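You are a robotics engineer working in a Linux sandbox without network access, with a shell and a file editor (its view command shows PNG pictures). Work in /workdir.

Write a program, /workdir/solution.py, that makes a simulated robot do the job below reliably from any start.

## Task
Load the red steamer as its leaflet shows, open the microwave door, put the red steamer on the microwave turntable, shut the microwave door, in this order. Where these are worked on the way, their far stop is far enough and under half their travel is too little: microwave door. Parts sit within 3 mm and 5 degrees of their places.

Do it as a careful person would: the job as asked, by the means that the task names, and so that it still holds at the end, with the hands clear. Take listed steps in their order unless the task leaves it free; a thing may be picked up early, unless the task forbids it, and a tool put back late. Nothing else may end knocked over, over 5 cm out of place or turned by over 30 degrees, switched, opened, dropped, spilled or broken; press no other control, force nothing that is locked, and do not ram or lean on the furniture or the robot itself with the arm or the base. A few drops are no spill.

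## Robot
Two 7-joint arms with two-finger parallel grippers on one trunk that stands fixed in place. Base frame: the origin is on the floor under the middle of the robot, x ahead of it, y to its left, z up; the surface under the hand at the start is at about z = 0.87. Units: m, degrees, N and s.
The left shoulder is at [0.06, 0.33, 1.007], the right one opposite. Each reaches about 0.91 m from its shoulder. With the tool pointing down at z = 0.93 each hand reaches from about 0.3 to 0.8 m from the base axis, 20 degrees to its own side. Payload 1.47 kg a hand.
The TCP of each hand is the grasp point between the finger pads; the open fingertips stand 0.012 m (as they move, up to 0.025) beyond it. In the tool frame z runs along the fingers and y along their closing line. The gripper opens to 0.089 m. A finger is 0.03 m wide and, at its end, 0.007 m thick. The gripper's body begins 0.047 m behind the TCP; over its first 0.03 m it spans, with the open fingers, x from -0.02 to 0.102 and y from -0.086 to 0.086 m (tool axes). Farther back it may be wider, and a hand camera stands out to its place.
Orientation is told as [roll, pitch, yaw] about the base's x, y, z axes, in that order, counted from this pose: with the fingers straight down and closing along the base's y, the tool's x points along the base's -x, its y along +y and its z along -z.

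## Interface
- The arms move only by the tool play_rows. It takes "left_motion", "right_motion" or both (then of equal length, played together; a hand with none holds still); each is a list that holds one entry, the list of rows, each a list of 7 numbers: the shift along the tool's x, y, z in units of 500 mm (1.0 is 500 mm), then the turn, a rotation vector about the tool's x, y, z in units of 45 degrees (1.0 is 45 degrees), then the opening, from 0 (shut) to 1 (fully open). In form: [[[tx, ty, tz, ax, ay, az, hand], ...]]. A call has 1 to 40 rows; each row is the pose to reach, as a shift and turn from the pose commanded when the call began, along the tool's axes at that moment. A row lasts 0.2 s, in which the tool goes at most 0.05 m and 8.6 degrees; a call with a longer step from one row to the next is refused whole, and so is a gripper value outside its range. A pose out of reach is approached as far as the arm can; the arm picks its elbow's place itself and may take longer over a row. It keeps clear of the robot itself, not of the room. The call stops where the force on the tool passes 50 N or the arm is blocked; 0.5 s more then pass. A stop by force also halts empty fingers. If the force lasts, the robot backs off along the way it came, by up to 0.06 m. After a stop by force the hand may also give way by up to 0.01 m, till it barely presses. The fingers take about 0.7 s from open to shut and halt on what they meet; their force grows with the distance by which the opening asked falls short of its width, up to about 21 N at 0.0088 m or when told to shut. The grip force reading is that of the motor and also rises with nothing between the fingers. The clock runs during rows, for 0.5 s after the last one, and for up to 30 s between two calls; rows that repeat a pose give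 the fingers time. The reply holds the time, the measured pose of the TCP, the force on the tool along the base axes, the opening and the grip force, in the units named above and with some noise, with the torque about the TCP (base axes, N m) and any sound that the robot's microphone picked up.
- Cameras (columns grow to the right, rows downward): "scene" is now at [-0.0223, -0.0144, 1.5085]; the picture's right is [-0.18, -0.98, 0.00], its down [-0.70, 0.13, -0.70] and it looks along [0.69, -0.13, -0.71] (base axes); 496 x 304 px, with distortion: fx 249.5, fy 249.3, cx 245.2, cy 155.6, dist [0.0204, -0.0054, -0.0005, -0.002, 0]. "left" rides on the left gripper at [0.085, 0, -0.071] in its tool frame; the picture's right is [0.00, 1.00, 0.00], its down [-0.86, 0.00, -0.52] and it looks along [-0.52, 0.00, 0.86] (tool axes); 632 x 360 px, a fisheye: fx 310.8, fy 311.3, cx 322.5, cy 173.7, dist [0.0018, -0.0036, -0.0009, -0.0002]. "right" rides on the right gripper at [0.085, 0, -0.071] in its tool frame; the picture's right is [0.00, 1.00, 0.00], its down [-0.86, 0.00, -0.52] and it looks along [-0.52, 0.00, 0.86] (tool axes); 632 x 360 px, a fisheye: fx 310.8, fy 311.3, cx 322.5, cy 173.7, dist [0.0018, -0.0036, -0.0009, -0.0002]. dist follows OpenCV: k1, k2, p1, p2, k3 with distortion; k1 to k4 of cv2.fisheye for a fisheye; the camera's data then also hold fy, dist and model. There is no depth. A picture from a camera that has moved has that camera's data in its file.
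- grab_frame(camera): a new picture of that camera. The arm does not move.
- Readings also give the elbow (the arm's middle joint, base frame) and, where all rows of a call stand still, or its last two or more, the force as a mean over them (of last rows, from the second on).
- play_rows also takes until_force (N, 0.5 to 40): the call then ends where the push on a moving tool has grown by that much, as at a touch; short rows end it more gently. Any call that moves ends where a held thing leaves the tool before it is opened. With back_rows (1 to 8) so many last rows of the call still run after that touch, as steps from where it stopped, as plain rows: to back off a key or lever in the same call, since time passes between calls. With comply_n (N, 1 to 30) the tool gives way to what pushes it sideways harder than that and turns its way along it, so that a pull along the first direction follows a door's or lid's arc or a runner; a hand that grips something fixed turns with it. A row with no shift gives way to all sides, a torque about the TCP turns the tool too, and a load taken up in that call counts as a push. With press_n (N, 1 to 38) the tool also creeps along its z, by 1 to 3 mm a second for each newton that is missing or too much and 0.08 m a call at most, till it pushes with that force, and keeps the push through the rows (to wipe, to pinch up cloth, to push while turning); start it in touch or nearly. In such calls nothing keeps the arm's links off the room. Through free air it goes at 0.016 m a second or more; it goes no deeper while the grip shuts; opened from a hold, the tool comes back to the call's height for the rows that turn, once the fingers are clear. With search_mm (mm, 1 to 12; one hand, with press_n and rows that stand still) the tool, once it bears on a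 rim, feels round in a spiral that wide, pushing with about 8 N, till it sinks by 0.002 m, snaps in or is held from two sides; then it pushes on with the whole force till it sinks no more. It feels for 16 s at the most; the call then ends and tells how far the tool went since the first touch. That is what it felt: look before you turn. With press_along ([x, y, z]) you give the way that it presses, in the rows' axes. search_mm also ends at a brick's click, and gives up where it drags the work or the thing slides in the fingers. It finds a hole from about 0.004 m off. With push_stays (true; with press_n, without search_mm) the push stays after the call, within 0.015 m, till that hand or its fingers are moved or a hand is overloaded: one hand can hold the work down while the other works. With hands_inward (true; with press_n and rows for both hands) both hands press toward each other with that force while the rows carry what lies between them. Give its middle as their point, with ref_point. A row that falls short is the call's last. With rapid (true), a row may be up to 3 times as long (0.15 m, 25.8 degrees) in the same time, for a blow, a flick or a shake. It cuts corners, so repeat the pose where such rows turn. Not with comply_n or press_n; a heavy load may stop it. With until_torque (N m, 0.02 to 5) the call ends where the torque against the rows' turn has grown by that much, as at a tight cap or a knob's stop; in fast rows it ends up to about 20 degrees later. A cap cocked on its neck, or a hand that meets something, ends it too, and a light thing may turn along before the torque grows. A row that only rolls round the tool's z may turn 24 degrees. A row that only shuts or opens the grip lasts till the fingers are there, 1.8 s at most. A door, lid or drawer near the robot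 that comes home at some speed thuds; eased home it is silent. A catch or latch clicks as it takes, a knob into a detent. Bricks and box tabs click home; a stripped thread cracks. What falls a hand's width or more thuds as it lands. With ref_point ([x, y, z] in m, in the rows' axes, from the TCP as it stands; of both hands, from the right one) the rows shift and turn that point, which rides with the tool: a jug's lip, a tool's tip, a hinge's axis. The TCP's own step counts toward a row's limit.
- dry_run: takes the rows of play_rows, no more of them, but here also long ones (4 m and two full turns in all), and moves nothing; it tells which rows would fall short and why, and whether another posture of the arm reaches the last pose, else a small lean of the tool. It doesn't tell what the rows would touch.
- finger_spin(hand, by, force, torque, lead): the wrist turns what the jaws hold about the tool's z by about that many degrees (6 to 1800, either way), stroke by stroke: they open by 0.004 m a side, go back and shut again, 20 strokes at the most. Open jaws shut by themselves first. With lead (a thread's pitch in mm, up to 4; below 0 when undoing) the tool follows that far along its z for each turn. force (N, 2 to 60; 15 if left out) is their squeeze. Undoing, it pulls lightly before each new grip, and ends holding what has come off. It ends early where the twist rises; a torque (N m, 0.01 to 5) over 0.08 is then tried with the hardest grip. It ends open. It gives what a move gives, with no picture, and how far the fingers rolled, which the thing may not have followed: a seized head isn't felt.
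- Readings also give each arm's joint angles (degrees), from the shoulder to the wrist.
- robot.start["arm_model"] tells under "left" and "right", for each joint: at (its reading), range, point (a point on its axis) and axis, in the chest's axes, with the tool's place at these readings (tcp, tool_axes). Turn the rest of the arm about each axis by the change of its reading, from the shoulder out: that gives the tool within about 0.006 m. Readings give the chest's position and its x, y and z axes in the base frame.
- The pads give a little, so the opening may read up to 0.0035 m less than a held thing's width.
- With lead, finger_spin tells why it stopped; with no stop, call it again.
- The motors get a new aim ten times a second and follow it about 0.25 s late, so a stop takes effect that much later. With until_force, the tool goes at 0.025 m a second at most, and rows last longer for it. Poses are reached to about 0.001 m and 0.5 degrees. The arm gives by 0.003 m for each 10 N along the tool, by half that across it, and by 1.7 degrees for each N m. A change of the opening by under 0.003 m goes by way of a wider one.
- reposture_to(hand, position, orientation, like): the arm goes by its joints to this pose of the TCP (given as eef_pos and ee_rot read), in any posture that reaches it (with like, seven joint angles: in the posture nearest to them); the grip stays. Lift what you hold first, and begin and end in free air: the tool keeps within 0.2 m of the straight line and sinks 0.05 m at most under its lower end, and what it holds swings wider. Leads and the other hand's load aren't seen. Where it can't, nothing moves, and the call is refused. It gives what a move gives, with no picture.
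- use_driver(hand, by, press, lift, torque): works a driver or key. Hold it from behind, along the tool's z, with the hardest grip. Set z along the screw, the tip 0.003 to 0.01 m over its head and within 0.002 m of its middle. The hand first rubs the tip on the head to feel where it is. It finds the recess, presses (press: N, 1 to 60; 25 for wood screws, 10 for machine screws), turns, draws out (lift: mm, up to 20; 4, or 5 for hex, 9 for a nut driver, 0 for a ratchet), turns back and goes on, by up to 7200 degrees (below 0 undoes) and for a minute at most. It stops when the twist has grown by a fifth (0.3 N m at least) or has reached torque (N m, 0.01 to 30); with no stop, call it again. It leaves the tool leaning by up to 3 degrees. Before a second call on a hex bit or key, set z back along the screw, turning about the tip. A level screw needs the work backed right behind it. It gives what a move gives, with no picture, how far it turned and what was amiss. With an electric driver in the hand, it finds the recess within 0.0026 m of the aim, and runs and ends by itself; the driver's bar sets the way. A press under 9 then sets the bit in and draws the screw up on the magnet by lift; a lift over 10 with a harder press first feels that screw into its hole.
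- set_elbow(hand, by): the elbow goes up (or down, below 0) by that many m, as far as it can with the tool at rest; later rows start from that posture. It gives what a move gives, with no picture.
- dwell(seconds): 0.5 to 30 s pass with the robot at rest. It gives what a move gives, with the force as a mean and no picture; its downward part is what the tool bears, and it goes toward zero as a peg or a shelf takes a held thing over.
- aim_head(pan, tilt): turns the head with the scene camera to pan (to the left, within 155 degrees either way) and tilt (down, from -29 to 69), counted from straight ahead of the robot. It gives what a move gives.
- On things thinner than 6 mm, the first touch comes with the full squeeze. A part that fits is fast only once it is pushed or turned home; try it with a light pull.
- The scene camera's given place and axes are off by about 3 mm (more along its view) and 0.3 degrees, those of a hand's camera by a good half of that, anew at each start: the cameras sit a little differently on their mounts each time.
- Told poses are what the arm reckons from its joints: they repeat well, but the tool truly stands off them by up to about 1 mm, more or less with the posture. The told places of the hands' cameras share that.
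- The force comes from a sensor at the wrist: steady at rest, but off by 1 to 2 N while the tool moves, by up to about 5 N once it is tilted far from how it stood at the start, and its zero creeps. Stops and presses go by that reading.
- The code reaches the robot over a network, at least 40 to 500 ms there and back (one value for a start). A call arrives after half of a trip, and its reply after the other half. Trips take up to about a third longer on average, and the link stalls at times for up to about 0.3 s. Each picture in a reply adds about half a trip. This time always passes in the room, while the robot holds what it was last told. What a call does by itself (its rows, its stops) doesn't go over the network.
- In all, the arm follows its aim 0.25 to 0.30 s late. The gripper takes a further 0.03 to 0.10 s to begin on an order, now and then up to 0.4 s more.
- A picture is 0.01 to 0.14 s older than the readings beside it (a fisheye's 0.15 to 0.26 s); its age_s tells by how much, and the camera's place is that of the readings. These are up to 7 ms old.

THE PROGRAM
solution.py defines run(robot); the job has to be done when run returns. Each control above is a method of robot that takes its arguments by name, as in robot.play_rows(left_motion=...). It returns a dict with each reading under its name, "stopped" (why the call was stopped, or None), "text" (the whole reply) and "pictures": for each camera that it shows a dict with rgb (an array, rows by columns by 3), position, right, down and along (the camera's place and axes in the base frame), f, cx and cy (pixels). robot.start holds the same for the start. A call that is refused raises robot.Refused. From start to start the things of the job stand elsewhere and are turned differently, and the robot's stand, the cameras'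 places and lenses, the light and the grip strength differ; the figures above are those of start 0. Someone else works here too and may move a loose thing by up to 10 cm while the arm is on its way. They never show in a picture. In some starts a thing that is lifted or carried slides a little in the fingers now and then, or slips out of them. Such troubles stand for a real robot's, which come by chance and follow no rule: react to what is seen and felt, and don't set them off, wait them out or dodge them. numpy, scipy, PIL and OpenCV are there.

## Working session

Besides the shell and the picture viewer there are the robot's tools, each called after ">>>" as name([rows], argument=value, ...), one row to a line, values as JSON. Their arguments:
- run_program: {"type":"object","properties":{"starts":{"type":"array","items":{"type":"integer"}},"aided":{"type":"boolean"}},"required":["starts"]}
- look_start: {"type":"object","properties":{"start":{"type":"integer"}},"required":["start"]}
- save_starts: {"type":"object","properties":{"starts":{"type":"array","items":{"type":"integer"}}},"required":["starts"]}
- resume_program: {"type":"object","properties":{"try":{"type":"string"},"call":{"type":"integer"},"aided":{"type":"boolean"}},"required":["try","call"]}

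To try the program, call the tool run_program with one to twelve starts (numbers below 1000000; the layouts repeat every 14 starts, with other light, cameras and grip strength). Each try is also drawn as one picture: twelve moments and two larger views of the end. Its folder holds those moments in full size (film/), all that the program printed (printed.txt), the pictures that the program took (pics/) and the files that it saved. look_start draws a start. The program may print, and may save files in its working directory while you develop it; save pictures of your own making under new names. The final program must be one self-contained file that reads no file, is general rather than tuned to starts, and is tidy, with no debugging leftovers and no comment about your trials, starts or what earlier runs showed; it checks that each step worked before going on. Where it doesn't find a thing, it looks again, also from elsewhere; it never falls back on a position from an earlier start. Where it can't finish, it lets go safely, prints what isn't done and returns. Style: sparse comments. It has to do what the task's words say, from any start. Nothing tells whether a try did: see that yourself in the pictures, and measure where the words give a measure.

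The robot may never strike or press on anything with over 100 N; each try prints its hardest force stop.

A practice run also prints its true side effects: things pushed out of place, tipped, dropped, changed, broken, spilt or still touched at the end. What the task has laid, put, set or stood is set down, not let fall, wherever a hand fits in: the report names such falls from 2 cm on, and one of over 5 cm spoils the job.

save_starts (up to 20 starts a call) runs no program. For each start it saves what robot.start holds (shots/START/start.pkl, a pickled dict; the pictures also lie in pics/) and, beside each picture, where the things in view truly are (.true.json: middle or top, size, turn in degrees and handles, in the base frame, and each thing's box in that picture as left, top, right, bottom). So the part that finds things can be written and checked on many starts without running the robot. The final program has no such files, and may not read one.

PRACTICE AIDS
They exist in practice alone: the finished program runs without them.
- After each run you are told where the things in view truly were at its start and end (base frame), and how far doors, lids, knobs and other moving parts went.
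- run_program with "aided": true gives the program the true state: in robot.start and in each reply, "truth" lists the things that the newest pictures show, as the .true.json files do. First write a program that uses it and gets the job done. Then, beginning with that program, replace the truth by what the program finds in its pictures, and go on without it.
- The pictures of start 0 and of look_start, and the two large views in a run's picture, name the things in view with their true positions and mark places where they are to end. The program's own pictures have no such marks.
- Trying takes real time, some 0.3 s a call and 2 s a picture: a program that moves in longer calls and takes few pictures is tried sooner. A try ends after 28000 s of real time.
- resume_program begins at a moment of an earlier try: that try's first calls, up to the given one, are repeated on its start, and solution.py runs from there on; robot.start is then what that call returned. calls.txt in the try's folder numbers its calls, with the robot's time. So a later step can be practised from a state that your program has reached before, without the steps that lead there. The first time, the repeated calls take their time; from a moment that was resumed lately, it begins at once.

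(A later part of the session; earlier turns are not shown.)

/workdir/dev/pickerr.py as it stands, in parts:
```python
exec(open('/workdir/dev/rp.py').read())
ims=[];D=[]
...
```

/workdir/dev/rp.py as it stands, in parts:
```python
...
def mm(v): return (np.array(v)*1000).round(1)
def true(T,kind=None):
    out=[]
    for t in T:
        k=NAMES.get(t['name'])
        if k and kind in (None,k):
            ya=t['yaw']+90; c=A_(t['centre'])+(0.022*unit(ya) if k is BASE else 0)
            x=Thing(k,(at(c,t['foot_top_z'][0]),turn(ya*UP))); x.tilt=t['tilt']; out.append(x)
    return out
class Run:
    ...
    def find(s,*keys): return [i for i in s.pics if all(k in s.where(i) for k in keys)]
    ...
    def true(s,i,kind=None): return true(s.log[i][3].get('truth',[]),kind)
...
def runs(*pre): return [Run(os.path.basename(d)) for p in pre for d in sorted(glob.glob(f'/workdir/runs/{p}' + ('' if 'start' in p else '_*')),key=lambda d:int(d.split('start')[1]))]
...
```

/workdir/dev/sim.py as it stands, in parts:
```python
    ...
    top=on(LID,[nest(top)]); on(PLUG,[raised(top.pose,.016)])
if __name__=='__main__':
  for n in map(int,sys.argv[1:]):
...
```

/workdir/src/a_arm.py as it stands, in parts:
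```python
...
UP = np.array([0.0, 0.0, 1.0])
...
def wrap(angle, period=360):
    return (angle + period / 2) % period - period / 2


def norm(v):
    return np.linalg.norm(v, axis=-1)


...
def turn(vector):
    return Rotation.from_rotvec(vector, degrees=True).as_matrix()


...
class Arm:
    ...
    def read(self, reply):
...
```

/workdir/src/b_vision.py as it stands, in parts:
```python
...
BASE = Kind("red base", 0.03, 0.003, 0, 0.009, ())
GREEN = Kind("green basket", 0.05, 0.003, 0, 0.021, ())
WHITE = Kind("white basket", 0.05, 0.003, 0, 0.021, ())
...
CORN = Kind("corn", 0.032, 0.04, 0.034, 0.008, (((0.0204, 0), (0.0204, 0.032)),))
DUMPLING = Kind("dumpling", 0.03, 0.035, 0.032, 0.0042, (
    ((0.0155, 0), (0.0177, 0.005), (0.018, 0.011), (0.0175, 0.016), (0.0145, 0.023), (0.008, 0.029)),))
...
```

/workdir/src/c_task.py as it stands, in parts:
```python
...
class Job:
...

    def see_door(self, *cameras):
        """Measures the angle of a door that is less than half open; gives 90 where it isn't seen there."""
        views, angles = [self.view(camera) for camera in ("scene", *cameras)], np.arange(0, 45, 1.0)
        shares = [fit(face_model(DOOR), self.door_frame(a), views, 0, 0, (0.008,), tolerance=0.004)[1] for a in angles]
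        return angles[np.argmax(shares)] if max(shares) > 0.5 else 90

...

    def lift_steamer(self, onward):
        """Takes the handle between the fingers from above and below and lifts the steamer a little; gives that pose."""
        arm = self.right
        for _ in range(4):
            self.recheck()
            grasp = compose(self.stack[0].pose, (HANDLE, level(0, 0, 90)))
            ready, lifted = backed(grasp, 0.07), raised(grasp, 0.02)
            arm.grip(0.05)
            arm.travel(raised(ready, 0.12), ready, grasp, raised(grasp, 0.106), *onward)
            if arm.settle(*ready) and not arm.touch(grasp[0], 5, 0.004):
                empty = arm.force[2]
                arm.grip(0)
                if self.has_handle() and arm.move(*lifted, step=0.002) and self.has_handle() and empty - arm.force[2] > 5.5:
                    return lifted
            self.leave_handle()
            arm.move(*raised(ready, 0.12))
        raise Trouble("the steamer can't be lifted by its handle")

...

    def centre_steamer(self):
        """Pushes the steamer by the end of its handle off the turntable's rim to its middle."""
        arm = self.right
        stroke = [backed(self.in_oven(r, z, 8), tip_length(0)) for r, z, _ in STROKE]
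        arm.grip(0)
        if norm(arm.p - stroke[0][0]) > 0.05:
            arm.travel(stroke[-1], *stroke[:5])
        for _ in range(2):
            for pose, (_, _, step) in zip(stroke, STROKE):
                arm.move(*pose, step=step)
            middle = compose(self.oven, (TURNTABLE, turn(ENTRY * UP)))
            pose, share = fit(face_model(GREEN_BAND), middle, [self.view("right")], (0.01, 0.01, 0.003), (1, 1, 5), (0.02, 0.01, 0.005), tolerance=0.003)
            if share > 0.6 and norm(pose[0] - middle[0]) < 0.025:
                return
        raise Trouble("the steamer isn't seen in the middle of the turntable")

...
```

>>> run_program(starts=[112,113,114,115,116,117,118,120,121,123,124,125], aided=true)

```text
start 112: the program ran to its end; ended at 1033 s after 597 calls; force stops 0; side effects: none; picture: runs/030_start112/film.png
truly, at the start (base frame, m): red steamer middle [0.321, -0.358, 0.885], turned 101.0 degrees; green steamer basket middle [0.296, -0.562, 0.899], turned -87.0 degrees; corn piece middle [0.527, -0.173, 0.886], turned 15.0 degrees; corn piece middle [0.74, -0.422, 0.886], turned 59.0 degrees; corn piece middle [0.615, -0.356, 0.89], turned -90.0 degrees; corn piece middle [0.593, -0.422, 0.89], turned 123.0 degrees; white steamer basket middle [0.313, -0.725, 0.899], turned -180.0 degrees; dumpling middle [0.623, -0.231, 0.889], turned 147.0 degrees; dumpling middle [0.514, -0.25, 0.889], turned -25.0 degrees; dumpling middle [0.555, -0.356, 0.889], turned -90.0 degrees; dumpling middle [0.527, -0.414, 0.889], turned -109.0 degrees; red steamer lid middle [0.314, -0.902, 0.888], turned -87.0 degrees; white vent plug middle [0.501, -0.311, 0.887], turned 140.0 degrees; microwave door middle [0.638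, 0.154, 1.039], turned to 0.0 degrees (shut 0.0, open 100.0); microwave turntable top [0.792, 0.157, 0.948], turned -90.0 degrees; one key middle [0.615, -0.066, 1.076], slid to -0.0 (shut 0.0, open 0.001)
truly, at the end (base frame, m): red steamer middle [0.768, 0.154, 0.963], turned -77.0 degrees; green steamer basket middle [0.79, 0.158, 0.997], turned 103.0 degrees; corn piece middle [0.752, 0.182, 0.998], turned 177.0 degrees; corn piece middle [0.816, 0.197, 0.998], turned 131.0 degrees; corn piece middle [0.766, 0.118, 0.998], turned -32.0 degrees; corn piece middle [0.83, 0.133, 0.998], turned -119.0 degrees; white steamer basket middle [0.791, 0.158, 1.041], turned 13.0 degrees; dumpling middle [0.769, 0.118, 1.041], turned 16.0 degrees; dumpling middle [0.755, 0.182, 1.041], turned 58.0 degrees; dumpling middle [0.831, 0.132, 1.041], turned -6.0 degrees; white vent plug middle [0.792, 0.157, 1.089], turned -116.0 degrees; microwave door middle [0.638, 0.154, 1.039], turned to 0.0 degrees (shut 0.0, open 100.0); microwave turntable top [0.792, 0.157, 0.948], turned -90.0 degrees; long steamer tray middle [0.305, -0.732, 0.876], turned -87.0 degrees; mug middle [0.53, -0.54, 0.917], turned -125.0 degrees; mug middle [0.545, -0.68, 0.917], turned 160.0 degrees
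truly, parts that move: microwave door turns from 0 (shut) to 100 (open) degrees: 0 at the start, 0 to 99.1 on the way, 0 at the end; one key slides from 0 (shut) to 1 (open) mm: -0 at the start, -0 to -0 on the way, -0 at the end; reheat key slides from 0 (shut) to 1 (open) mm: -0 at the start, -0 to -0 on the way, -0 at the end; hot drink key slides from 0 (shut) to 1 (open) mm: -0 at the start, -0 to -0 on the way, -0 at the end; soup key slides from 0 (shut) to 1 (open) mm: -0 at the start, -0 to -0 on the way, -0 at the end; four key slides from 0 (shut) to 1 (open) mm: -0 at the start, -0 to -0 on the way, -0 at the end; seven key slides from 0 (shut) to 1 (open) mm: -0 at the start, -0 to -0 on the way, -0 at the end; power level key slides from 0 (shut) to 1 (open) mm: -0 at the start, -0 to -0 on the way, -0 at the end
Done.

start 113: the program ran to its end; ended at 895 s after 520 calls; force stops 0; side effects: none; picture: runs/030_start113/film.png
truly, at the start (base frame, m): red steamer middle [0.343, -0.339, 0.885], turned -88.0 degrees; green steamer basket middle [0.347, -0.526, 0.899], turned -92.0 degrees; corn piece middle [0.489, -0.245, 0.89], turned 23.0 degrees; corn piece middle [0.625, -0.258, 0.89], turned -32.0 degrees; corn piece middle [0.624, -0.381, 0.89], turned -40.0 degrees; corn piece middle [0.668, -0.476, 0.886], turned -90.0 degrees; white steamer basket middle [0.342, -0.696, 0.899], turned -92.0 degrees; dumpling middle [0.555, -0.234, 0.889], turned -90.0 degrees; dumpling middle [0.555, -0.295, 0.889], turned -90.0 degrees; dumpling middle [0.734, -0.308, 0.885], turned -170.0 degrees; dumpling middle [0.555, -0.417, 0.889], turned -90.0 degrees; red steamer lid middle [0.337, -0.866, 0.888], turned -92.0 degrees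; white vent plug middle [0.485, -0.314, 0.887], turned 17.0 degrees; microwave door middle [0.638, 0.154, 1.039], turned to 0.0 degrees (shut 0.0, open 100.0); power level key middle [0.615, -0.08, 1.096], slid to -0.0 (shut 0.0, open 0.001); one key middle [0.615, -0.066, 1.076], slid to -0.0 (shut 0.0, open 0.001)
truly, at the end (base frame, m): red steamer middle [0.768, 0.154, 0.963], turned -77.0 degrees; green steamer basket middle [0.79, 0.158, 0.997], turned 13.0 degrees; corn piece middle [0.766, 0.12, 0.998], turned 66.0 degrees; corn piece middle [0.815, 0.198, 0.998], turned 25.0 degrees; corn piece middle [0.829, 0.134, 0.999], turned 109.0 degrees; corn piece middle [0.75, 0.183, 0.998], turned 117.0 degrees; white steamer basket middle [0.791, 0.158, 1.041], turned 103.0 degrees; dumpling middle [0.817, 0.198, 1.041], turned -47.0 degrees; dumpling middle [0.755, 0.184, 1.041], turned 43.0 degrees; dumpling middle [0.832, 0.133, 1.042], turned 11.0 degrees; red steamer lid middle [0.792, 0.159, 1.074], turned 103.0 degrees; white vent plug middle [0.791, 0.159, 1.089], turned 119.0 degrees; microwave door middle [0.638, 0.154, 1.039], turned to 0.0 degrees (shut 0.0, open 100.0); long steamer tray middle [0.342, -0.696, 0.876], turned -92.0 degrees; mug middle [0.53, -0.54, 0.917], turned -125.0 degrees; mug middle [0.545, -0.68, 0.917], turned 160.0 degrees
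truly, parts that move: microwave door turns from 0 (shut) to 100 (open) degrees: 0 at the start, 0 to 99 on the way, 0 at the end; power level key slides from 0 (shut) to 1 (open) mm: -0 at the start, -0 to -0 on the way, -0 at the end; one key slides from 0 (shut) to 1 (open) mm: -0 at the start, -0 to -0 on the way, -0 at the end; reheat key slides from 0 (shut) to 1 (open) mm: -0 at the start, -0 to -0 on the way, -0 at the end; hot drink key slides from 0 (shut) to 1 (open) mm: -0 at the start, -0 to -0 on the way, -0 at the end; four key slides from 0 (shut) to 1 (open) mm: -0 at the start, -0 to -0 on the way, -0 at the end; eight key slides from 0 (shut) to 1 (open) mm: -0 at the start, -0 to -0 on the way, -0 at the end; five key slides from 0 (shut) to 1 (open) mm: -0 at the start, -0 to -0 on the way, -0 at the end
Done.

start 114: the program ran to its end; ended at 892 s after 515 calls; force stops 0; side effects: none; picture: runs/030_start114/film.png
truly, at the start (base frame, m): red steamer middle [0.347, -0.366, 0.885], turned -93.0 degrees; green steamer basket middle [0.368, -0.577, 0.899], turned 89.0 degrees; corn piece middle [0.737, -0.47, 0.886], turned -96.0 degrees; corn piece middle [0.748, -0.238, 0.886], turned -134.0 degrees; corn piece middle [0.615, -0.356, 0.89], turned -90.0 degrees; corn piece middle [0.615, -0.417, 0.89], turned -90.0 degrees; white steamer basket middle [0.347, -0.731, 0.899], turned -91.0 degrees; dumpling middle [0.527, -0.239, 0.889], turned 55.0 degrees; dumpling middle [0.739, -0.321, 0.885], turned -131.0 degrees; dumpling middle [0.555, -0.356, 0.889], turned -90.0 degrees; dumpling middle [0.555, -0.417, 0.889], turned -90.0 degrees; red steamer lid middle [0.345, -0.901, 0.888], turned -91.0 degrees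; white vent plug middle [0.489, -0.177, 0.883], turned 132.0 degrees; microwave door middle [0.638, 0.154, 1.039], turned to 0.0 degrees (shut 0.0, open 100.0); power level key middle [0.615, -0.08, 1.096], slid to -0.0 (shut 0.0, open 0.001); one key middle [0.615, -0.066, 1.076], slid to -0.0 (shut 0.0, open 0.001)
truly, at the end (base frame, m): red steamer middle [0.77, 0.155, 0.963], turned -78.0 degrees; green steamer basket middle [0.791, 0.16, 0.997], turned -168.0 degrees; corn piece middle [0.753, 0.186, 0.998], turned 66.0 degrees; corn piece middle [0.767, 0.122, 0.998], turned -33.0 degrees; corn piece middle [0.831, 0.135, 0.998], turned 116.0 degrees; white steamer basket middle [0.792, 0.16, 1.041], turned 102.0 degrees; dumpling middle [0.817, 0.198, 1.041], turned 96.0 degrees; dumpling middle [0.755, 0.185, 1.041], turned 72.0 degrees; dumpling middle [0.832, 0.135, 1.041], turned 12.0 degrees; red steamer lid middle [0.793, 0.16, 1.074], turned 102.0 degrees; white vent plug middle [0.793, 0.16, 1.089], turned -126.0 degrees; microwave door middle [0.638, 0.154, 1.039], turned to 0.0 degrees (shut 0.0, open 100.0); long steamer tray middle [0.347, -0.731, 0.876], turned -91.0 degrees; mug middle [0.53, -0.54, 0.917], turned -125.0 degrees; mug middle [0.545, -0.68, 0.917], turned 160.0 degrees
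truly, parts that move: microwave door turns from 0 (shut) to 100 (open) degrees: 0 at the start, 0 to 99.2 on the way, 0 at the end; power level key slides from 0 (shut) to 1 (open) mm: -0 at the start, -0 to -0 on the way, -0 at the end; one key slides from 0 (shut) to 1 (open) mm: -0 at the start, -0 to -0 on the way, -0 at the end; reheat key slides from 0 (shut) to 1 (open) mm: -0 at the start, -0 to -0 on the way, -0 at the end; hot drink key slides from 0 (shut) to 1 (open) mm: -0 at the start, -0 to -0 on the way, -0 at the end; four key slides from 0 (shut) to 1 (open) mm: -0 at the start, -0 to -0 on the way, -0 at the end; eight key slides from 0 (shut) to 1 (open) mm: -0 at the start, -0 to -0 on the way, -0 at the end; seven key slides from 0 (shut) to 1 (open) mm: -0 at the start, -0 to -0 on the way, -0 at the end
Done.

start 115: the program ran to its end; ended at 954 s after 538 calls; force stops 0; side effects: none; picture: runs/030_start115/film.png
truly, at the start (base frame, m): red steamer middle [0.298, -0.242, 0.885], turned -90.0 degrees; green steamer basket middle [0.314, -0.483, 0.899], turned -90.0 degrees; corn piece middle [0.611, -0.127, 0.89], turned -94.0 degrees; corn piece middle [0.607, -0.187, 0.89], turned -94.0 degrees; corn piece middle [0.543, -0.209, 0.89], turned -110.0 degrees; corn piece middle [0.702, -0.366, 0.886], turned -165.0 degrees; white steamer basket middle [0.315, -0.653, 0.899], turned -90.0 degrees; dumpling middle [0.551, -0.123, 0.889], turned -94.0 degrees; dumpling middle [0.726, -0.266, 0.885], turned -170.0 degrees; dumpling middle [0.701, -0.167, 0.885], turned 106.0 degrees; dumpling middle [0.601, -0.297, 0.889], turned -41.0 degrees; red steamer lid middle [0.316, -0.823, 0.888], turned -90.0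 degrees; white vent plug middle [0.476, -0.112, 0.887], turned 168.0 degrees; microwave door middle [0.638, 0.254, 1.039], turned to 0.0 degrees (shut 0.0, open 100.0); power level key middle [0.615, 0.02, 1.096], slid to -0.0 (shut 0.0, open 0.001); one key middle [0.615, 0.034, 1.076], slid to -0.0 (shut 0.0, open 0.001)
truly, at the end (base frame, m): red steamer middle [0.769, 0.253, 0.963], turned -77.0 degrees; green steamer basket middle [0.79, 0.259, 0.997], turned 13.0 degrees; white steamer basket middle [0.791, 0.259, 1.041], turned 103.0 degrees; red steamer lid middle [0.791, 0.26, 1.074], turned 103.0 degrees; white vent plug middle [0.791, 0.26, 1.089], turned -88.0 degrees; microwave door middle [0.638, 0.254, 1.039], turned to 0.0 degrees (shut 0.0, open 100.0); long steamer tray middle [0.315, -0.653, 0.876], turned -90.0 degrees; mug middle [0.545, -0.58, 0.917], turned 160.0 degrees; mug middle [0.53, -0.44, 0.917], turned -125.0 degrees; cereal bowl middle [0.565, -0.75, 0.904], turned -90.0 degrees
truly, parts that move: microwave door turns from 0 (shut) to 100 (open) degrees: 0 at the start, 0 to 99.1 on the way, 0 at the end; power level key slides from 0 (shut) to 1 (open) mm: -0 at the start, -0 to -0 on the way, -0 at the end; one key slides from 0 (shut) to 1 (open) mm: -0 at the start, -0 to -0 on the way, -0 at the end; reheat key slides from 0 (shut) to 1 (open) mm: -0 at the start, -0 to -0 on the way, -0 at the end; hot drink key slides from 0 (shut) to 1 (open) mm: -0 at the start, -0 to -0 on the way, -0 at the end; four key slides from 0 (shut) to 1 (open) mm: -0 at the start, -0 to -0 on the way, -0 at the end; nine key slides from 0 (shut) to 1 (open) mm: -0 at the start, -0 to -0 on the way, -0 at the end; six key slides from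 0 (shut) to 1 (open) mm: -0 at the start, -0 to -0 on the way, -0 at the end
Done.

start 116: the program ran to its end; ended at 877 s after 510 calls; force stops 0; side effects: none; picture: runs/030_start116/film.png
truly, at the start (base frame, m): red steamer middle [0.297, -0.345, 0.885], turned -88.0 degrees; green steamer basket middle [0.299, -0.535, 0.899], turned -89.0 degrees; corn piece middle [0.724, -0.371, 0.886], turned -103.0 degrees; corn piece middle [0.613, -0.294, 0.89], turned -90.0 degrees; corn piece middle [0.738, -0.226, 0.886], turned 54.0 degrees; corn piece middle [0.493, -0.43, 0.89], turned 78.0 degrees; white steamer basket middle [0.302, -0.705, 0.899], turned -89.0 degrees; dumpling middle [0.553, -0.233, 0.889], turned -90.0 degrees; dumpling middle [0.553, -0.294, 0.889], turned -90.0 degrees; dumpling middle [0.737, -0.459, 0.885], turned 115.0 degrees; dumpling middle [0.553, -0.416, 0.889], turned -90.0 degrees; red steamer lid middle [0.304, -0.875, 0.888], turned -89.0 degrees; white vent plug middle [0.536, -0.341, 0.887], turned -90.0 degrees; microwave door middle [0.638, 0.154, 1.039], turned to 0.0 degrees (shut 0.0, open 100.0); power level key middle [0.615, -0.08, 1.096], slid to -0.0 (shut 0.0, open 0.001); one key middle [0.615, -0.066, 1.076], slid to -0.0 (shut 0.0, open 0.001)
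truly, at the end (base frame, m): red steamer middle [0.769, 0.154, 0.963], turned -78.0 degrees; green steamer basket middle [0.791, 0.159, 0.997], turned 102.0 degrees; corn piece middle [0.766, 0.121, 0.998], turned -46.0 degrees; corn piece middle [0.752, 0.185, 0.998], turned 57.0 degrees; corn piece middle [0.829, 0.133, 0.998], turned 164.0 degrees; white steamer basket middle [0.791, 0.16, 1.041], turned 102.0 degrees; dumpling middle [0.769, 0.122, 1.041], turned -49.0 degrees; dumpling middle [0.818, 0.199, 1.042], turned -78.0 degrees; dumpling middle [0.756, 0.186, 1.041], turned -83.0 degrees; dumpling middle [0.831, 0.134, 1.041], turned 11.0 degrees; red steamer lid middle [0.792, 0.161, 1.074], turned 102.0 degrees; white vent plug middle [0.792, 0.161, 1.089], turned 12.0 degrees; microwave door middle [0.638, 0.154, 1.039], turned to 0.0 degrees (shut 0.0, open 100.0); long steamer tray middle [0.302, -0.705, 0.876], turned -89.0 degrees; mug middle [0.53, -0.54, 0.917], turned -125.0 degrees; mug middle [0.545, -0.68, 0.917], turned 160.0 degrees
truly, parts that move: microwave door turns from 0 (shut) to 100 (open) degrees: 0 at the start, 0 to 99.2 on the way, 0 at the end; power level key slides from 0 (shut) to 1 (open) mm: -0 at the start, -0 to -0 on the way, -0 at the end; one key slides from 0 (shut) to 1 (open) mm: -0 at the start, -0 to -0 on the way, -0 at the end; reheat key slides from 0 (shut) to 1 (open) mm: -0 at the start, -0 to -0 on the way, -0 at the end; hot drink key slides from 0 (shut) to 1 (open) mm: -0 at the start, -0 to -0 on the way, -0 at the end; four key slides from 0 (shut) to 1 (open) mm: -0 at the start, -0 to -0 on the way, -0 at the end; eight key slides from 0 (shut) to 1 (open) mm: -0 at the start, -0 to -0 on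 the way, -0 at the end; seven key slides from 0 (shut) to 1 (open) mm: -0 at the start, -0 to -0 on the way, -0 at the end
Done.

start 117: the program ran to its end; ended at 989 s after 507 calls; force stops 0; side effects: none; picture: runs/030_start117/film.png
truly, at the start (base frame, m): red steamer middle [0.327, -0.304, 0.885], turned -93.0 degrees; green steamer basket middle [0.304, -0.481, 0.899], turned -91.0 degrees; corn piece middle [0.487, -0.293, 0.89], turned 25.0 degrees; corn piece middle [0.635, -0.141, 0.89], turned 150.0 degrees; corn piece middle [0.753, -0.215, 0.886], turned -157.0 degrees; corn piece middle [0.634, -0.321, 0.89], turned 17.0 degrees; white steamer basket middle [0.301, -0.651, 0.899], turned -91.0 degrees; dumpling middle [0.555, -0.134, 0.889], turned -90.0 degrees; dumpling middle [0.555, -0.195, 0.889], turned -90.0 degrees; dumpling middle [0.623, -0.228, 0.889], turned 165.0 degrees; dumpling middle [0.737, -0.301, 0.885], turned 14.0 degrees; red steamer lid middle [0.298, -0.821, 0.888], turned -91.0 degrees; white vent plug middle [0.474, -0.193, 0.887], turned 27.0 degrees; microwave door middle [0.638, 0.254, 1.039], turned to 0.0 degrees (shut 0.0, open 100.0); power level key middle [0.615, 0.02, 1.096], slid to -0.0 (shut 0.0, open 0.001); one key middle [0.615, 0.034, 1.076], slid to -0.0 (shut 0.0, open 0.001)
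truly, at the end (base frame, m): red steamer middle [0.768, 0.254, 0.963], turned -78.0 degrees; green steamer basket middle [0.79, 0.257, 0.997], turned 12.0 degrees; white steamer basket middle [0.79, 0.257, 1.041], turned 102.0 degrees; red steamer lid middle [0.79, 0.256, 1.074], turned 102.0 degrees; white vent plug middle [0.79, 0.256, 1.089], turned 144.0 degrees; microwave door middle [0.638, 0.254, 1.039], turned to 0.0 degrees (shut 0.0, open 100.0); long steamer tray middle [0.301, -0.651, 0.876], turned -91.0 degrees; mug middle [0.545, -0.58, 0.917], turned 160.0 degrees; mug middle [0.53, -0.44, 0.917], turned -125.0 degrees; cereal bowl middle [0.565, -0.75, 0.904], turned -90.0 degrees
truly, parts that move: microwave door turns from 0 (shut) to 100 (open) degrees: 0 at the start, 0 to 99.5 on the way, 0 at the end; power level key slides from 0 (shut) to 1 (open) mm: -0 at the start, -0 to -0 on the way, -0 at the end; one key slides from 0 (shut) to 1 (open) mm: -0 at the start, -0 to -0 on the way, -0 at the end; reheat key slides from 0 (shut) to 1 (open) mm: -0 at the start, -0 to -0 on the way, -0 at the end; hot drink key slides from 0 (shut) to 1 (open) mm: -0 at the start, -0 to -0 on the way, -0 at the end; four key slides from 0 (shut) to 1 (open) mm: -0 at the start, -0 to -0 on the way, -0 at the end; nine key slides from 0 (shut) to 1 (open) mm: -0 at the start, -0 to -0 on the way, -0 at the end; eight key slides from 0 (shut) to 1 (open) mm: -0 at the start, -0 to -0 on the way, -0 at the end
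Done.

start 118: the program ran to its end; ended at 1075 s after 557 calls; force stops 0; side effects: none; picture: runs/030_start118/film.png
truly, at the start (base frame, m): red steamer middle [0.321, -0.249, 0.885], turned -91.0 degrees; green steamer basket middle [0.303, -0.441, 0.899], turned -87.0 degrees; corn piece middle [0.493, -0.123, 0.89], turned 126.0 degrees; corn piece middle [0.743, -0.261, 0.886], turned 169.0 degrees; corn piece middle [0.495, -0.322, 0.89], turned 12.0 degrees; corn piece middle [0.615, -0.317, 0.89], turned -90.0 degrees; white steamer basket middle [0.299, -0.598, 0.899], turned 93.0 degrees; dumpling middle [0.555, -0.134, 0.889], turned -90.0 degrees; dumpling middle [0.705, -0.187, 0.885], turned -10.0 degrees; dumpling middle [0.575, -0.222, 0.889], turned 18.0 degrees; dumpling middle [0.555, -0.317, 0.889], turned -90.0 degrees; red steamer lid middle [0.323, -0.78, 0.888], turned -87.0 degrees; white vent plug middle [0.63, -0.142, 0.887], turned -48.0 degrees; microwave door middle [0.638, 0.254, 1.039], turned to 0.0 degrees (shut 0.0, open 100.0); microwave turntable top [0.792, 0.257, 0.948], turned -90.0 degrees; power level key middle [0.615, 0.02, 1.096], slid to -0.0 (shut 0.0, open 0.001)
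truly, at the end (base frame, m): red steamer middle [0.77, 0.254, 0.963], turned -77.0 degrees; green steamer basket middle [0.79, 0.259, 0.997], turned 13.0 degrees; white steamer basket middle [0.791, 0.26, 1.041], turned -77.0 degrees; red steamer lid middle [0.791, 0.26, 1.074], turned 103.0 degrees; white vent plug middle [0.791, 0.26, 1.089], turned 70.0 degrees; microwave door middle [0.638, 0.254, 1.039], turned to 0.0 degrees (shut 0.0, open 100.0); microwave turntable top [0.792, 0.257, 0.948], turned -90.0 degrees; long steamer tray middle [0.313, -0.61, 0.876], turned -87.0 degrees; mug middle [0.545, -0.58, 0.917], turned 160.0 degrees; mug middle [0.53, -0.44, 0.917], turned -125.0 degrees; cereal bowl middle [0.565, -0.75, 0.904], turned -90.0 degrees
truly, parts that move: microwave door turns from 0 (shut) to 100 (open) degrees: 0 at the start, 0 to 99.3 on the way, 0 at the end; power level key slides from 0 (shut) to 1 (open) mm: -0 at the start, -0 to -0 on the way, -0 at the end; hot drink key slides from 0 (shut) to 1 (open) mm: -0 at the start, -0 to -0 on the way, -0 at the end; reheat key slides from 0 (shut) to 1 (open) mm: -0 at the start, -0 to -0 on the way, -0 at the end; one key slides from 0 (shut) to 1 (open) mm: -0 at the start, -0 to -0 on the way, -0 at the end; nine key slides from 0 (shut) to 1 (open) mm: -0 at the start, -0 to -0 on the way, -0 at the end; oats key slides from 0 (shut) to 1 (open) mm: -0 at the start, -0 to -0 on the way, -0 at the end; seven key slides from 0 (shut) to 1 (open) mm: -0 at the start, -0 to -0 on the way, -0 at the end
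Done.

start 120: the program ran to its end; ended at 1014 s after 543 calls; force stops 0; side effects: none; picture: runs/030_start120/film.png
truly, at the start (base frame, m): red steamer middle [0.334, -0.265, 0.885], turned -87.0 degrees; green steamer basket middle [0.292, -0.451, 0.899], turned -89.0 degrees; corn piece middle [0.492, -0.289, 0.89], turned 131.0 degrees; corn piece middle [0.73, -0.107, 0.886], turned 37.0 degrees; corn piece middle [0.636, -0.323, 0.89], turned -150.0 degrees; corn piece middle [0.75, -0.31, 0.886], turned 67.0 degrees; white steamer basket middle [0.295, -0.621, 0.899], turned -89.0 degrees; dumpling middle [0.555, -0.134, 0.889], turned -90.0 degrees; dumpling middle [0.555, -0.195, 0.889], turned -90.0 degrees; dumpling middle [0.718, -0.188, 0.885], turned -55.0 degrees; dumpling middle [0.555, -0.317, 0.889], turned -90.0 degrees; red steamer lid middle [0.298, -0.791, 0.888], turned -89.0 degrees; white vent plug middle [0.515, -0.083, 0.883], turned -113.0 degrees; microwave door middle [0.638, 0.254, 1.039], turned to 0.0 degrees (shut 0.0, open 100.0); power level key middle [0.615, 0.02, 1.096], slid to -0.0 (shut 0.0, open 0.001); one key middle [0.615, 0.034, 1.076], slid to -0.0 (shut 0.0, open 0.001)
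truly, at the end (base frame, m): red steamer middle [0.768, 0.254, 0.963], turned -77.0 degrees; green steamer basket middle [0.79, 0.259, 0.997], turned 13.0 degrees; white steamer basket middle [0.791, 0.258, 1.041], turned 103.0 degrees; red steamer lid middle [0.79, 0.258, 1.074], turned 102.0 degrees; white vent plug middle [0.79, 0.258, 1.089], turned 19.0 degrees; microwave door middle [0.638, 0.254, 1.039], turned to 0.0 degrees (shut 0.0, open 100.0); microwave turntable top [0.792, 0.257, 0.948], turned -90.0 degrees; long steamer tray middle [0.295, -0.621, 0.876], turned -89.0 degrees; mug middle [0.545, -0.58, 0.917], turned 160.0 degrees; mug middle [0.53, -0.44, 0.917], turned -125.0 degrees; cereal bowl middle [0.565, -0.75, 0.904], turned -90.0 degrees
truly, parts that move: microwave door turns from 0 (shut) to 100 (open) degrees: 0 at the start, 0 to 99.4 on the way, 0 at the end; power level key slides from 0 (shut) to 1 (open) mm: -0 at the start, -0 to -0 on the way, -0 at the end; one key slides from 0 (shut) to 1 (open) mm: -0 at the start, -0 to -0 on the way, -0 at the end; reheat key slides from 0 (shut) to 1 (open) mm: -0 at the start, -0 to -0 on the way, -0 at the end; hot drink key slides from 0 (shut) to 1 (open) mm: -0 at the start, -0 to -0 on the way, -0 at the end; four key slides from 0 (shut) to 1 (open) mm: -0 at the start, -0 to -0 on the way, -0 at the end; nine key slides from 0 (shut) to 1 (open) mm: -0 at the start, -0 to -0 on the way, -0 at the end; eight key slides from 0 (shut) to 1 (open) mm: -0 at the start, -0 to -0 on the way, -0 at the end
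Done.

start 121: the program ran to its end; ended at 934 s after 548 calls; force stops 0; side effects: none; picture: runs/030_start121/film.png
truly, at the start (base frame, m): red steamer middle [0.343, -0.473, 0.885], turned -93.0 degrees; green steamer basket middle [0.318, -0.698, 0.899], turned -90.0 degrees; corn piece middle [0.717, -0.415, 0.886], turned 164.0 degrees; corn piece middle [0.615, -0.447, 0.89], turned 141.0 degrees; corn piece middle [0.745, -0.545, 0.886], turned 56.0 degrees; corn piece middle [0.615, -0.517, 0.89], turned -90.0 degrees; white steamer basket middle [0.317, -0.868, 0.899], turned -90.0 degrees; dumpling middle [0.751, -0.318, 0.885], turned 41.0 degrees; dumpling middle [0.555, -0.395, 0.889], turned -90.0 degrees; dumpling middle [0.555, -0.456, 0.889], turned -90.0 degrees; dumpling middle [0.555, -0.517, 0.889], turned -90.0 degrees; red steamer lid middle [0.316, -1.038, 0.888], turned -90.0 degrees; white vent plug middle [0.546, -0.332, 0.887], turned -169.0 degrees; microwave door middle [0.638, 0.054, 1.039], turned to 0.0 degrees (shut 0.0, open 100.0); power level key middle [0.615, -0.18, 1.096], slid to -0.0 (shut 0.0, open 0.001); one key middle [0.615, -0.166, 1.076], slid to -0.0 (shut 0.0, open 0.001)
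truly, at the end (base frame, m): red steamer middle [0.769, 0.054, 0.963], turned -78.0 degrees; green steamer basket middle [0.789, 0.059, 0.997], turned 102.0 degrees; corn piece middle [0.749, 0.083, 0.999], turned -48.0 degrees; corn piece middle [0.828, 0.034, 0.998], turned 124.0 degrees; corn piece middle [0.812, 0.099, 0.998], turned 129.0 degrees; corn piece middle [0.764, 0.02, 0.998], turned -33.0 degrees; white steamer basket middle [0.788, 0.059, 1.041], turned 102.0 degrees; dumpling middle [0.753, 0.084, 1.041], turned 57.0 degrees; dumpling middle [0.766, 0.021, 1.041], turned -18.0 degrees; dumpling middle [0.815, 0.099, 1.041], turned 12.0 degrees; white vent plug middle [0.789, 0.06, 1.089], turned -81.0 degrees; microwave door middle [0.638, 0.054, 1.039], turned to 0.0 degrees (shut 0.0, open 100.0); mug middle [0.53, -0.64, 0.917], turned -125.0 degrees; mug middle [0.545, -0.78, 0.917], turned 160.0 degrees; long steamer tray middle [0.317, -0.868, 0.876], turned -90.0 degrees; lunch tray middle [0.56, -0.425, 0.876], turned -90.0 degrees
truly, parts that move: microwave door turns from 0 (shut) to 100 (open) degrees: 0 at the start, 0 to 99.7 on the way, 0 at the end; power level key slides from 0 (shut) to 1 (open) mm: -0 at the start, -0 to -0 on the way, -0 at the end; one key slides from 0 (shut) to 1 (open) mm: -0 at the start, -0 to -0 on the way, -0 at the end; reheat key slides from 0 (shut) to 1 (open) mm: -0 at the start, -0 to -0 on the way, -0 at the end; hot drink key slides from 0 (shut) to 1 (open) mm: -0 at the start, -0 to -0 on the way, -0 at the end; soup key slides from 0 (shut) to 1 (open) mm: -0 at the start, -0 to -0 on the way, -0 at the end; ready meal key slides from 0 (shut) to 1 (open) mm: -0 at the start, -0 to -0 on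 the way, -0 at the end; oats key slides from 0 (shut) to 1 (open) mm: -0 at the start, -0 to -0 on the way, -0 at the end
Done.

start 123: the program ran to its end; ended at 999 s after 573 calls; force stops 0; side effects: none; picture: runs/030_start123/film.png
truly, at the start (base frame, m): red steamer middle [0.328, -0.375, 0.885], turned -101.0 degrees; green steamer basket middle [0.311, -0.569, 0.899], turned -86.0 degrees; corn piece middle [0.569, -0.172, 0.886], turned 159.0 degrees; corn piece middle [0.631, -0.22, 0.89], turned 6.0 degrees; corn piece middle [0.756, -0.31, 0.886], turned -92.0 degrees; corn piece middle [0.615, -0.417, 0.89], turned -90.0 degrees; white steamer basket middle [0.323, -0.738, 0.899], turned -86.0 degrees; dumpling middle [0.505, -0.257, 0.889], turned 162.0 degrees; dumpling middle [0.613, -0.306, 0.889], turned -119.0 degrees; dumpling middle [0.513, -0.36, 0.889], turned -30.0 degrees; dumpling middle [0.555, -0.417, 0.889], turned -90.0 degrees; red steamer lid middle [0.334, -0.908, 0.888], turned -86.0 degrees; white vent plug middle [0.723, -0.453, 0.883], turned 70.0 degrees; microwave door middle [0.638, 0.154, 1.039], turned to 0.0 degrees (shut 0.0, open 100.0); microwave turntable top [0.792, 0.157, 0.948], turned -90.0 degrees; power level key middle [0.615, -0.08, 1.096], slid to -0.0 (shut 0.0, open 0.001)
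truly, at the end (base frame, m): red steamer middle [0.769, 0.153, 0.963], turned -77.0 degrees; green steamer basket middle [0.791, 0.158, 0.997], turned 103.0 degrees; corn piece middle [0.816, 0.197, 0.998], turned -130.0 degrees; corn piece middle [0.751, 0.183, 0.998], turned 124.0 degrees; corn piece middle [0.83, 0.133, 0.999], turned 57.0 degrees; white steamer basket middle [0.79, 0.158, 1.041], turned 103.0 degrees; dumpling middle [0.769, 0.121, 1.041], turned -156.0 degrees; dumpling middle [0.753, 0.184, 1.041], turned 28.0 degrees; dumpling middle [0.816, 0.198, 1.041], turned 27.0 degrees; dumpling middle [0.831, 0.134, 1.041], turned 12.0 degrees; white vent plug middle [0.79, 0.159, 1.089], turned -173.0 degrees; microwave door middle [0.638, 0.154, 1.039], turned to 0.0 degrees (shut 0.0, open 100.0); microwave turntable top [0.792, 0.157, 0.948], turned -90.0 degrees; long steamer tray middle [0.323, -0.738, 0.876], turned -86.0 degrees; mug middle [0.53, -0.54, 0.917], turned -125.0 degrees; mug middle [0.545, -0.68, 0.917], turned 160.0 degrees
truly, parts that move: microwave door turns from 0 (shut) to 100 (open) degrees: 0 at the start, 0 to 99.3 on the way, 0 at the end; power level key slides from 0 (shut) to 1 (open) mm: -0 at the start, -0 to -0 on the way, -0 at the end; reheat key slides from 0 (shut) to 1 (open) mm: -0 at the start, -0 to -0 on the way, -0 at the end; hot drink key slides from 0 (shut) to 1 (open) mm: -0 at the start, -0 to -0 on the way, -0 at the end; one key slides from 0 (shut) to 1 (open) mm: -0 at the start, -0 to -0 on the way, -0 at the end; eight key slides from 0 (shut) to 1 (open) mm: -0 at the start, -0 to -0 on the way, -0 at the end; oats key slides from 0 (shut) to 1 (open) mm: -0 at the start, -0 to -0 on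 the way, -0 at the end; steam veg key slides from 0 (shut) to 1 (open) mm: -0 at the start, -0 to -0 on the way, -0 at the end
Done.

start 124: the program ran to its end; ended at 999 s after 583 calls; force stops 0; side effects: none; picture: runs/030_start124/film.png
truly, at the start (base frame, m): red steamer middle [0.314, -0.352, 0.885], turned -99.0 degrees; green steamer basket middle [0.302, -0.559, 0.899], turned -88.0 degrees; corn piece middle [0.707, -0.322, 0.886], turned -38.0 degrees; corn piece middle [0.615, -0.295, 0.89], turned -90.0 degrees; corn piece middle [0.615, -0.356, 0.89], turned -90.0 degrees; corn piece middle [0.615, -0.417, 0.89], turned -90.0 degrees; white steamer basket middle [0.308, -0.729, 0.899], turned -88.0 degrees; dumpling middle [0.555, -0.234, 0.889], turned -90.0 degrees; dumpling middle [0.722, -0.428, 0.885], turned 91.0 degrees; dumpling middle [0.555, -0.356, 0.889], turned -90.0 degrees; dumpling middle [0.555, -0.417, 0.889], turned -90.0 degrees; red steamer lid middle [0.315, -0.899, 0.888], turned -88.0 degrees; white vent plug middle [0.43, -0.336, 0.883], turned 72.0 degrees; microwave door middle [0.638, 0.154, 1.039], turned to 0.0 degrees (shut 0.0, open 100.0); power level key middle [0.615, -0.08, 1.096], slid to -0.0 (shut 0.0, open 0.001); one key middle [0.615, -0.066, 1.076], slid to -0.0 (shut 0.0, open 0.001)
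truly, at the end (base frame, m): red steamer middle [0.769, 0.153, 0.963], turned -77.0 degrees; green steamer basket middle [0.791, 0.159, 0.997], turned 103.0 degrees; corn piece middle [0.766, 0.12, 0.998], turned -32.0 degrees; corn piece middle [0.816, 0.199, 0.999], turned 88.0 degrees; corn piece middle [0.83, 0.135, 0.998], turned 13.0 degrees; white steamer basket middle [0.791, 0.159, 1.041], turned 103.0 degrees; dumpling middle [0.766, 0.121, 1.041], turned -47.0 degrees; dumpling middle [0.817, 0.198, 1.041], turned 163.0 degrees; dumpling middle [0.754, 0.185, 1.041], turned 58.0 degrees; dumpling middle [0.831, 0.135, 1.041], turned -2.0 degrees; white vent plug middle [0.791, 0.16, 1.089], turned -95.0 degrees; microwave door middle [0.638, 0.154, 1.039], turned to 0.0 degrees (shut 0.0, open 100.0); long steamer tray middle [0.308, -0.729, 0.876], turned -88.0 degrees; mug middle [0.53, -0.54, 0.917], turned -125.0 degrees; mug middle [0.545, -0.68, 0.917], turned 160.0 degrees
truly, parts that move: microwave door turns from 0 (shut) to 100 (open) degrees: 0 at the start, 0 to 98.9 on the way, 0 at the end; power level key slides from 0 (shut) to 1 (open) mm: -0 at the start, -0 to -0 on the way, -0 at the end; one key slides from 0 (shut) to 1 (open) mm: -0 at the start, -0 to -0 on the way, -0 at the end; reheat key slides from 0 (shut) to 1 (open) mm: -0 at the start, -0 to -0 on the way, -0 at the end; hot drink key slides from 0 (shut) to 1 (open) mm: -0 at the start, -0 to -0 on the way, -0 at the end; four key slides from 0 (shut) to 1 (open) mm: -0 at the start, -0 to -0 on the way, -0 at the end; eight key slides from 0 (shut) to 1 (open) mm: -0 at the start, -0 to -0 on the way, -0 at the end; seven key slides from 0 (shut) to 1 (open) mm: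 -0 at the start, -0 to -0 on the way, -0 at the end
Done.

start 125: the program ran to its end; ended at 891 s after 528 calls; force stops 0; side effects: none; picture: runs/030_start125/film.png
truly, at the start (base frame, m): red steamer middle [0.315, -0.273, 0.885], turned -75.0 degrees; green steamer basket middle [0.323, -0.488, 0.899], turned -93.0 degrees; corn piece middle [0.714, -0.168, 0.886], turned -38.0 degrees; corn piece middle [0.595, -0.183, 0.89], turned -39.0 degrees; corn piece middle [0.615, -0.256, 0.89], turned -90.0 degrees; corn piece middle [0.615, -0.317, 0.89], turned -90.0 degrees; white steamer basket middle [0.313, -0.658, 0.899], turned -93.0 degrees; dumpling middle [0.509, -0.186, 0.889], turned 114.0 degrees; dumpling middle [0.738, -0.369, 0.885], turned 132.0 degrees; dumpling middle [0.765, -0.241, 0.885], turned 123.0 degrees; dumpling middle [0.555, -0.317, 0.889], turned -90.0 degrees; red steamer lid middle [0.302, -0.828, 0.888], turned -93.0 degrees; white vent plug middle [0.527, -0.256, 0.887], turned -101.0 degrees; microwave door middle [0.638, 0.254, 1.039], turned to 0.0 degrees (shut 0.0, open 100.0); microwave turntable top [0.792, 0.257, 0.948], turned -90.0 degrees; one key middle [0.615, 0.034, 1.076], slid to -0.0 (shut 0.0, open 0.001)
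truly, at the end (base frame, m): red steamer middle [0.771, 0.254, 0.963], turned -78.0 degrees; green steamer basket middle [0.792, 0.258, 0.997], turned 12.0 degrees; white steamer basket middle [0.791, 0.257, 1.041], turned 102.0 degrees; red steamer lid middle [0.792, 0.257, 1.074], turned 102.0 degrees; white vent plug middle [0.792, 0.257, 1.089], turned 15.0 degrees; microwave door middle [0.638, 0.254, 1.039], turned to 0.0 degrees (shut 0.0, open 100.0); long steamer tray middle [0.313, -0.658, 0.876], turned -93.0 degrees; mug middle [0.545, -0.58, 0.917], turned 160.0 degrees; mug middle [0.53, -0.44, 0.917], turned -125.0 degrees; cereal bowl middle [0.565, -0.75, 0.904], turned -90.0 degrees
truly, parts that move: microwave door turns from 0 (shut) to 100 (open) degrees: 0 at the start, 0 to 99.9 on the way, 0 at the end; one key slides from 0 (shut) to 1 (open) mm: -0 at the start, -0 to -0 on the way, -0 at the end; reheat key slides from 0 (shut) to 1 (open) mm: -0 at the start, -0 to -0 on the way, -0 at the end; hot drink key slides from 0 (shut) to 1 (open) mm: -0 at the start, -0 to -0 on the way, -0 at the end; power level key slides from 0 (shut) to 1 (open) mm: -0 at the start, -0 to -0 on the way, -0 at the end; nine key slides from 0 (shut) to 1 (open) mm: -0 at the start, -0 to -0 on the way, -0 at the end; oats key slides from 0 (shut) to 1 (open) mm: -0 at the start, -0 to -0 on the way, -0 at the end; steam veg key slides from 0 (shut) to 1 (open) mm: -0 at the start, -0 to -0 on the way, -0 at the end
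Done.
```

```bash
cd /workdir; export OMP_NUM_THREADS=1; cat > dev/final.py <<'E'
exec(open('/workdir/dev/rp.py').read())
def rel(r,i):
    T=r.true(i); g=lambda k:next((t for t in T if t.kind is k),None); b=g(BASE); s=''
    if not b: return ''
    for B,k in ((g(GREEN),CORN),(g(WHITE),DUMPLING)):
        if not B: continue
        R=turn((b.yaw+wrap(B.yaw-b.yaw,90))*UP)
        for sx,sy in ((-1,-1),(-1,1),(1,-1),(1,1)):
            e=[(((t.middle-B.middle)@R)[:2]-A_([sx,sy])*.033,t.tilt) for t in T if t.kind is k]; e=[x for x in e if norm(x[0])<.02]
            s+=' %4.1f,%4.1f%s'%(*mm(e[0][0]),'t%d'%e[0][1] if e[0][1] else '') if e else ' '*10
        s+=' |'
    return s
if __name__=='__main__':
  for r in runs(*sys.argv[1:]):
    for key in (('fill','recheck'),('lift_steamer',),('centre_steamer',),('see_door',)):
        I=r.find(*key)
        if I and rel(r,I[-1]).strip(' |'): print(r.name[9:],key[0][:4],rel(r,I[-1]))
E
python3 dev/final.py 030
```

```text
112 fill   0.0,-1.0  0.0,-2.0 -1.0, 0.0 -1.0,-1.0 |  0.0,-1.0  0.0,-1.0 -0.0, 0.0 -0.0, 0.0 |
112 lift   0.0,-1.0  0.0,-2.0 -1.0, 0.0 -1.0,-1.0 |  1.0,-1.0  0.0,-1.0 -0.0, 0.0           |
112 cent   0.6,-0.6  1.4,-1.1  0.4,-0.4  1.1,-0.8 |  2.6,-1.0  3.3,-1.5  0.1,-1.3           |
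112 see_   0.6,-0.6  1.4,-1.1  0.4,-0.4  1.1,-0.8 |  2.6,-1.0  3.3,-1.5  0.1,-1.3           |
113 fill   0.0, 0.0 -1.0, 0.0 -2.0, 0.0 -1.0, 0.0 |  1.0, 0.0 -1.0, 0.0 -0.0,-1.0  1.0, 0.0 |
113 lift   0.0, 0.0 -1.0, 0.0 -2.0, 0.0 -1.0, 0.0 |           -1.0, 0.0 -0.0,-1.0 -0.0, 0.0 |
113 cent   1.1, 1.4 -0.4, 0.4 -0.4, 0.8  0.4, 0.4 |            3.8, 0.4  1.3,-0.6  1.3, 0.1 |
113 see_   1.1, 1.4 -0.4, 0.4 -0.4, 0.8  0.4, 0.4 |            3.8, 0.4  1.3,-0.6  1.3, 0.1 |
114 fill   0.0, 1.0 -1.0, 0.0 -0.0, 1.0 -1.0, 1.0 | -1.6, 0.6 -0.4, 0.6 -1.6, 0.4 -2.4,-0.5 |
114 lift   0.0, 0.0  0.0, 0.0  0.0, 0.0           |           -1.0, 0.0 -1.0, 1.0 -2.0, 0.0 |
114 cent   1.6, 0.8  1.2, 0.3  0.9, 0.2           |            2.0,-0.9  0.9, 0.2 -0.6,-1.0 |
114 see_   1.6, 0.8  1.2, 0.3  0.9, 0.2           |            2.0,-0.9  0.9, 0.2 -0.6,-1.0 |
115 fill   0.0, 0.0 -0.0, 0.0 -1.0, 0.0  1.0, 0.0 |  0.0,-1.0 -0.0, 0.0  0.0,-1.0 -0.0, 0.0 |
116 fill  -0.4, 0.4 -0.6, 0.4 -0.4,-0.4 -1.6,-0.4 | -1.4,-0.6 -0.6,-0.6 -0.4,-1.4  0.5,-1.4 |
116 lift  -0.4, 0.4 -0.6, 0.4 -0.4,-0.4           | -1.4,-0.6 -0.6,-0.6 -0.4,-1.4  0.5,-1.4 |
116 cent   0.6, 1.0  0.3, 0.5 -1.2,-0.3           |  3.6, 0.4  4.2,-0.3  0.7,-0.7  1.5,-0.5 |
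116 see_   0.6, 1.0  0.3, 0.5 -1.2,-0.3           |  3.6, 0.4  4.2,-0.3  0.7,-0.7  1.5,-0.5 |
117 fill   1.0, 0.0 -0.0, 0.0 -1.0, 1.0  1.0, 0.0 | -1.0,-1.0 -0.0,-1.0  0.0,-1.0 -0.0,-1.0 |
118 fill  -2.0, 0.0 -0.0,-1.0 -1.0,-1.0 -2.0,-1.0 | -1.0, 0.0 -0.0, 0.0  0.0,-1.0 -1.0, 1.0 |
120 fill   0.0, 1.0 -0.0, 1.0 -1.0, 1.0 -1.0, 0.0 |  0.0, 0.0 -0.0, 0.0  0.0, 0.0 -0.0, 0.0 |
121 fill  -0.6,-0.4 -1.4,-0.4 -0.6,-0.6 -1.4, 0.5 | -0.6,-0.4 -0.4,-0.4 -0.6,-0.6 -1.4, 0.5 |
121 lift  -1.6,-0.4 -1.4,-0.4 -0.6, 0.4 -2.4, 0.5 | -0.6,-0.4 -1.4,-0.4           -1.4, 0.5 |
121 cent   0.4, 0.1 -1.1,-1.2 -0.1, 0.4 -2.2, 1.3 |  3.6, 0.4  4.0,-1.3            1.7, 0.5 |
121 see_   0.4, 0.1 -1.1,-1.2 -0.1, 0.4 -2.2, 1.3 |  3.6, 0.4  4.0,-1.3            1.7, 0.5 |
123 fill  -1.0, 0.0 -1.0, 1.0 -0.0, 1.0  1.0, 0.0 |  1.0, 0.0 -1.0, 0.0 -0.0, 0.0 -0.0, 0.0 |
123 lift            -1.0, 0.0 -0.0, 0.0  1.0,-1.0 |  1.0, 0.0 -1.0, 0.0 -0.0, 0.0 -0.0, 1.0 |
123 cent            -0.4, 0.4 -0.6,-0.1  0.1,-0.6 |  4.2, 1.7  2.8, 0.7  1.6, 0.4  1.3, 0.1 |
123 see_            -0.4, 0.4 -0.6,-0.1  0.1,-0.6 |  4.2, 1.7  2.8, 0.7  1.6, 0.4  1.3, 0.1 |
124 fill  -1.0, 1.0  0.0, 1.0 -1.0, 1.0 -0.0, 1.0 | -1.0, 0.0  1.0, 0.0 -0.0,-1.0 -1.0, 0.0 |
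124 lift  -1.0, 1.0           -1.0, 1.0 -0.0, 1.0 | -1.0, 0.0  1.0, 0.0 -0.0, 0.0 -1.0, 0.0 |
124 cent  -0.1, 0.6           -0.4, 0.8  0.4, 0.4 |  0.1, 1.6  2.8, 0.7  0.6, 0.6  1.1,-0.8 |
124 see_  -0.1, 0.6           -0.4, 0.8  0.4, 0.4 |  0.1, 1.6  2.8, 0.7  0.6, 0.6  1.1,-0.8 |
125 fill  -1.0, 0.0 -0.0, 0.0 -1.0,-1.0 -0.0, 0.0 | -1.0,-1.0 -0.0, 1.0  1.0,-1.0 -0.0, 0.0 |
```

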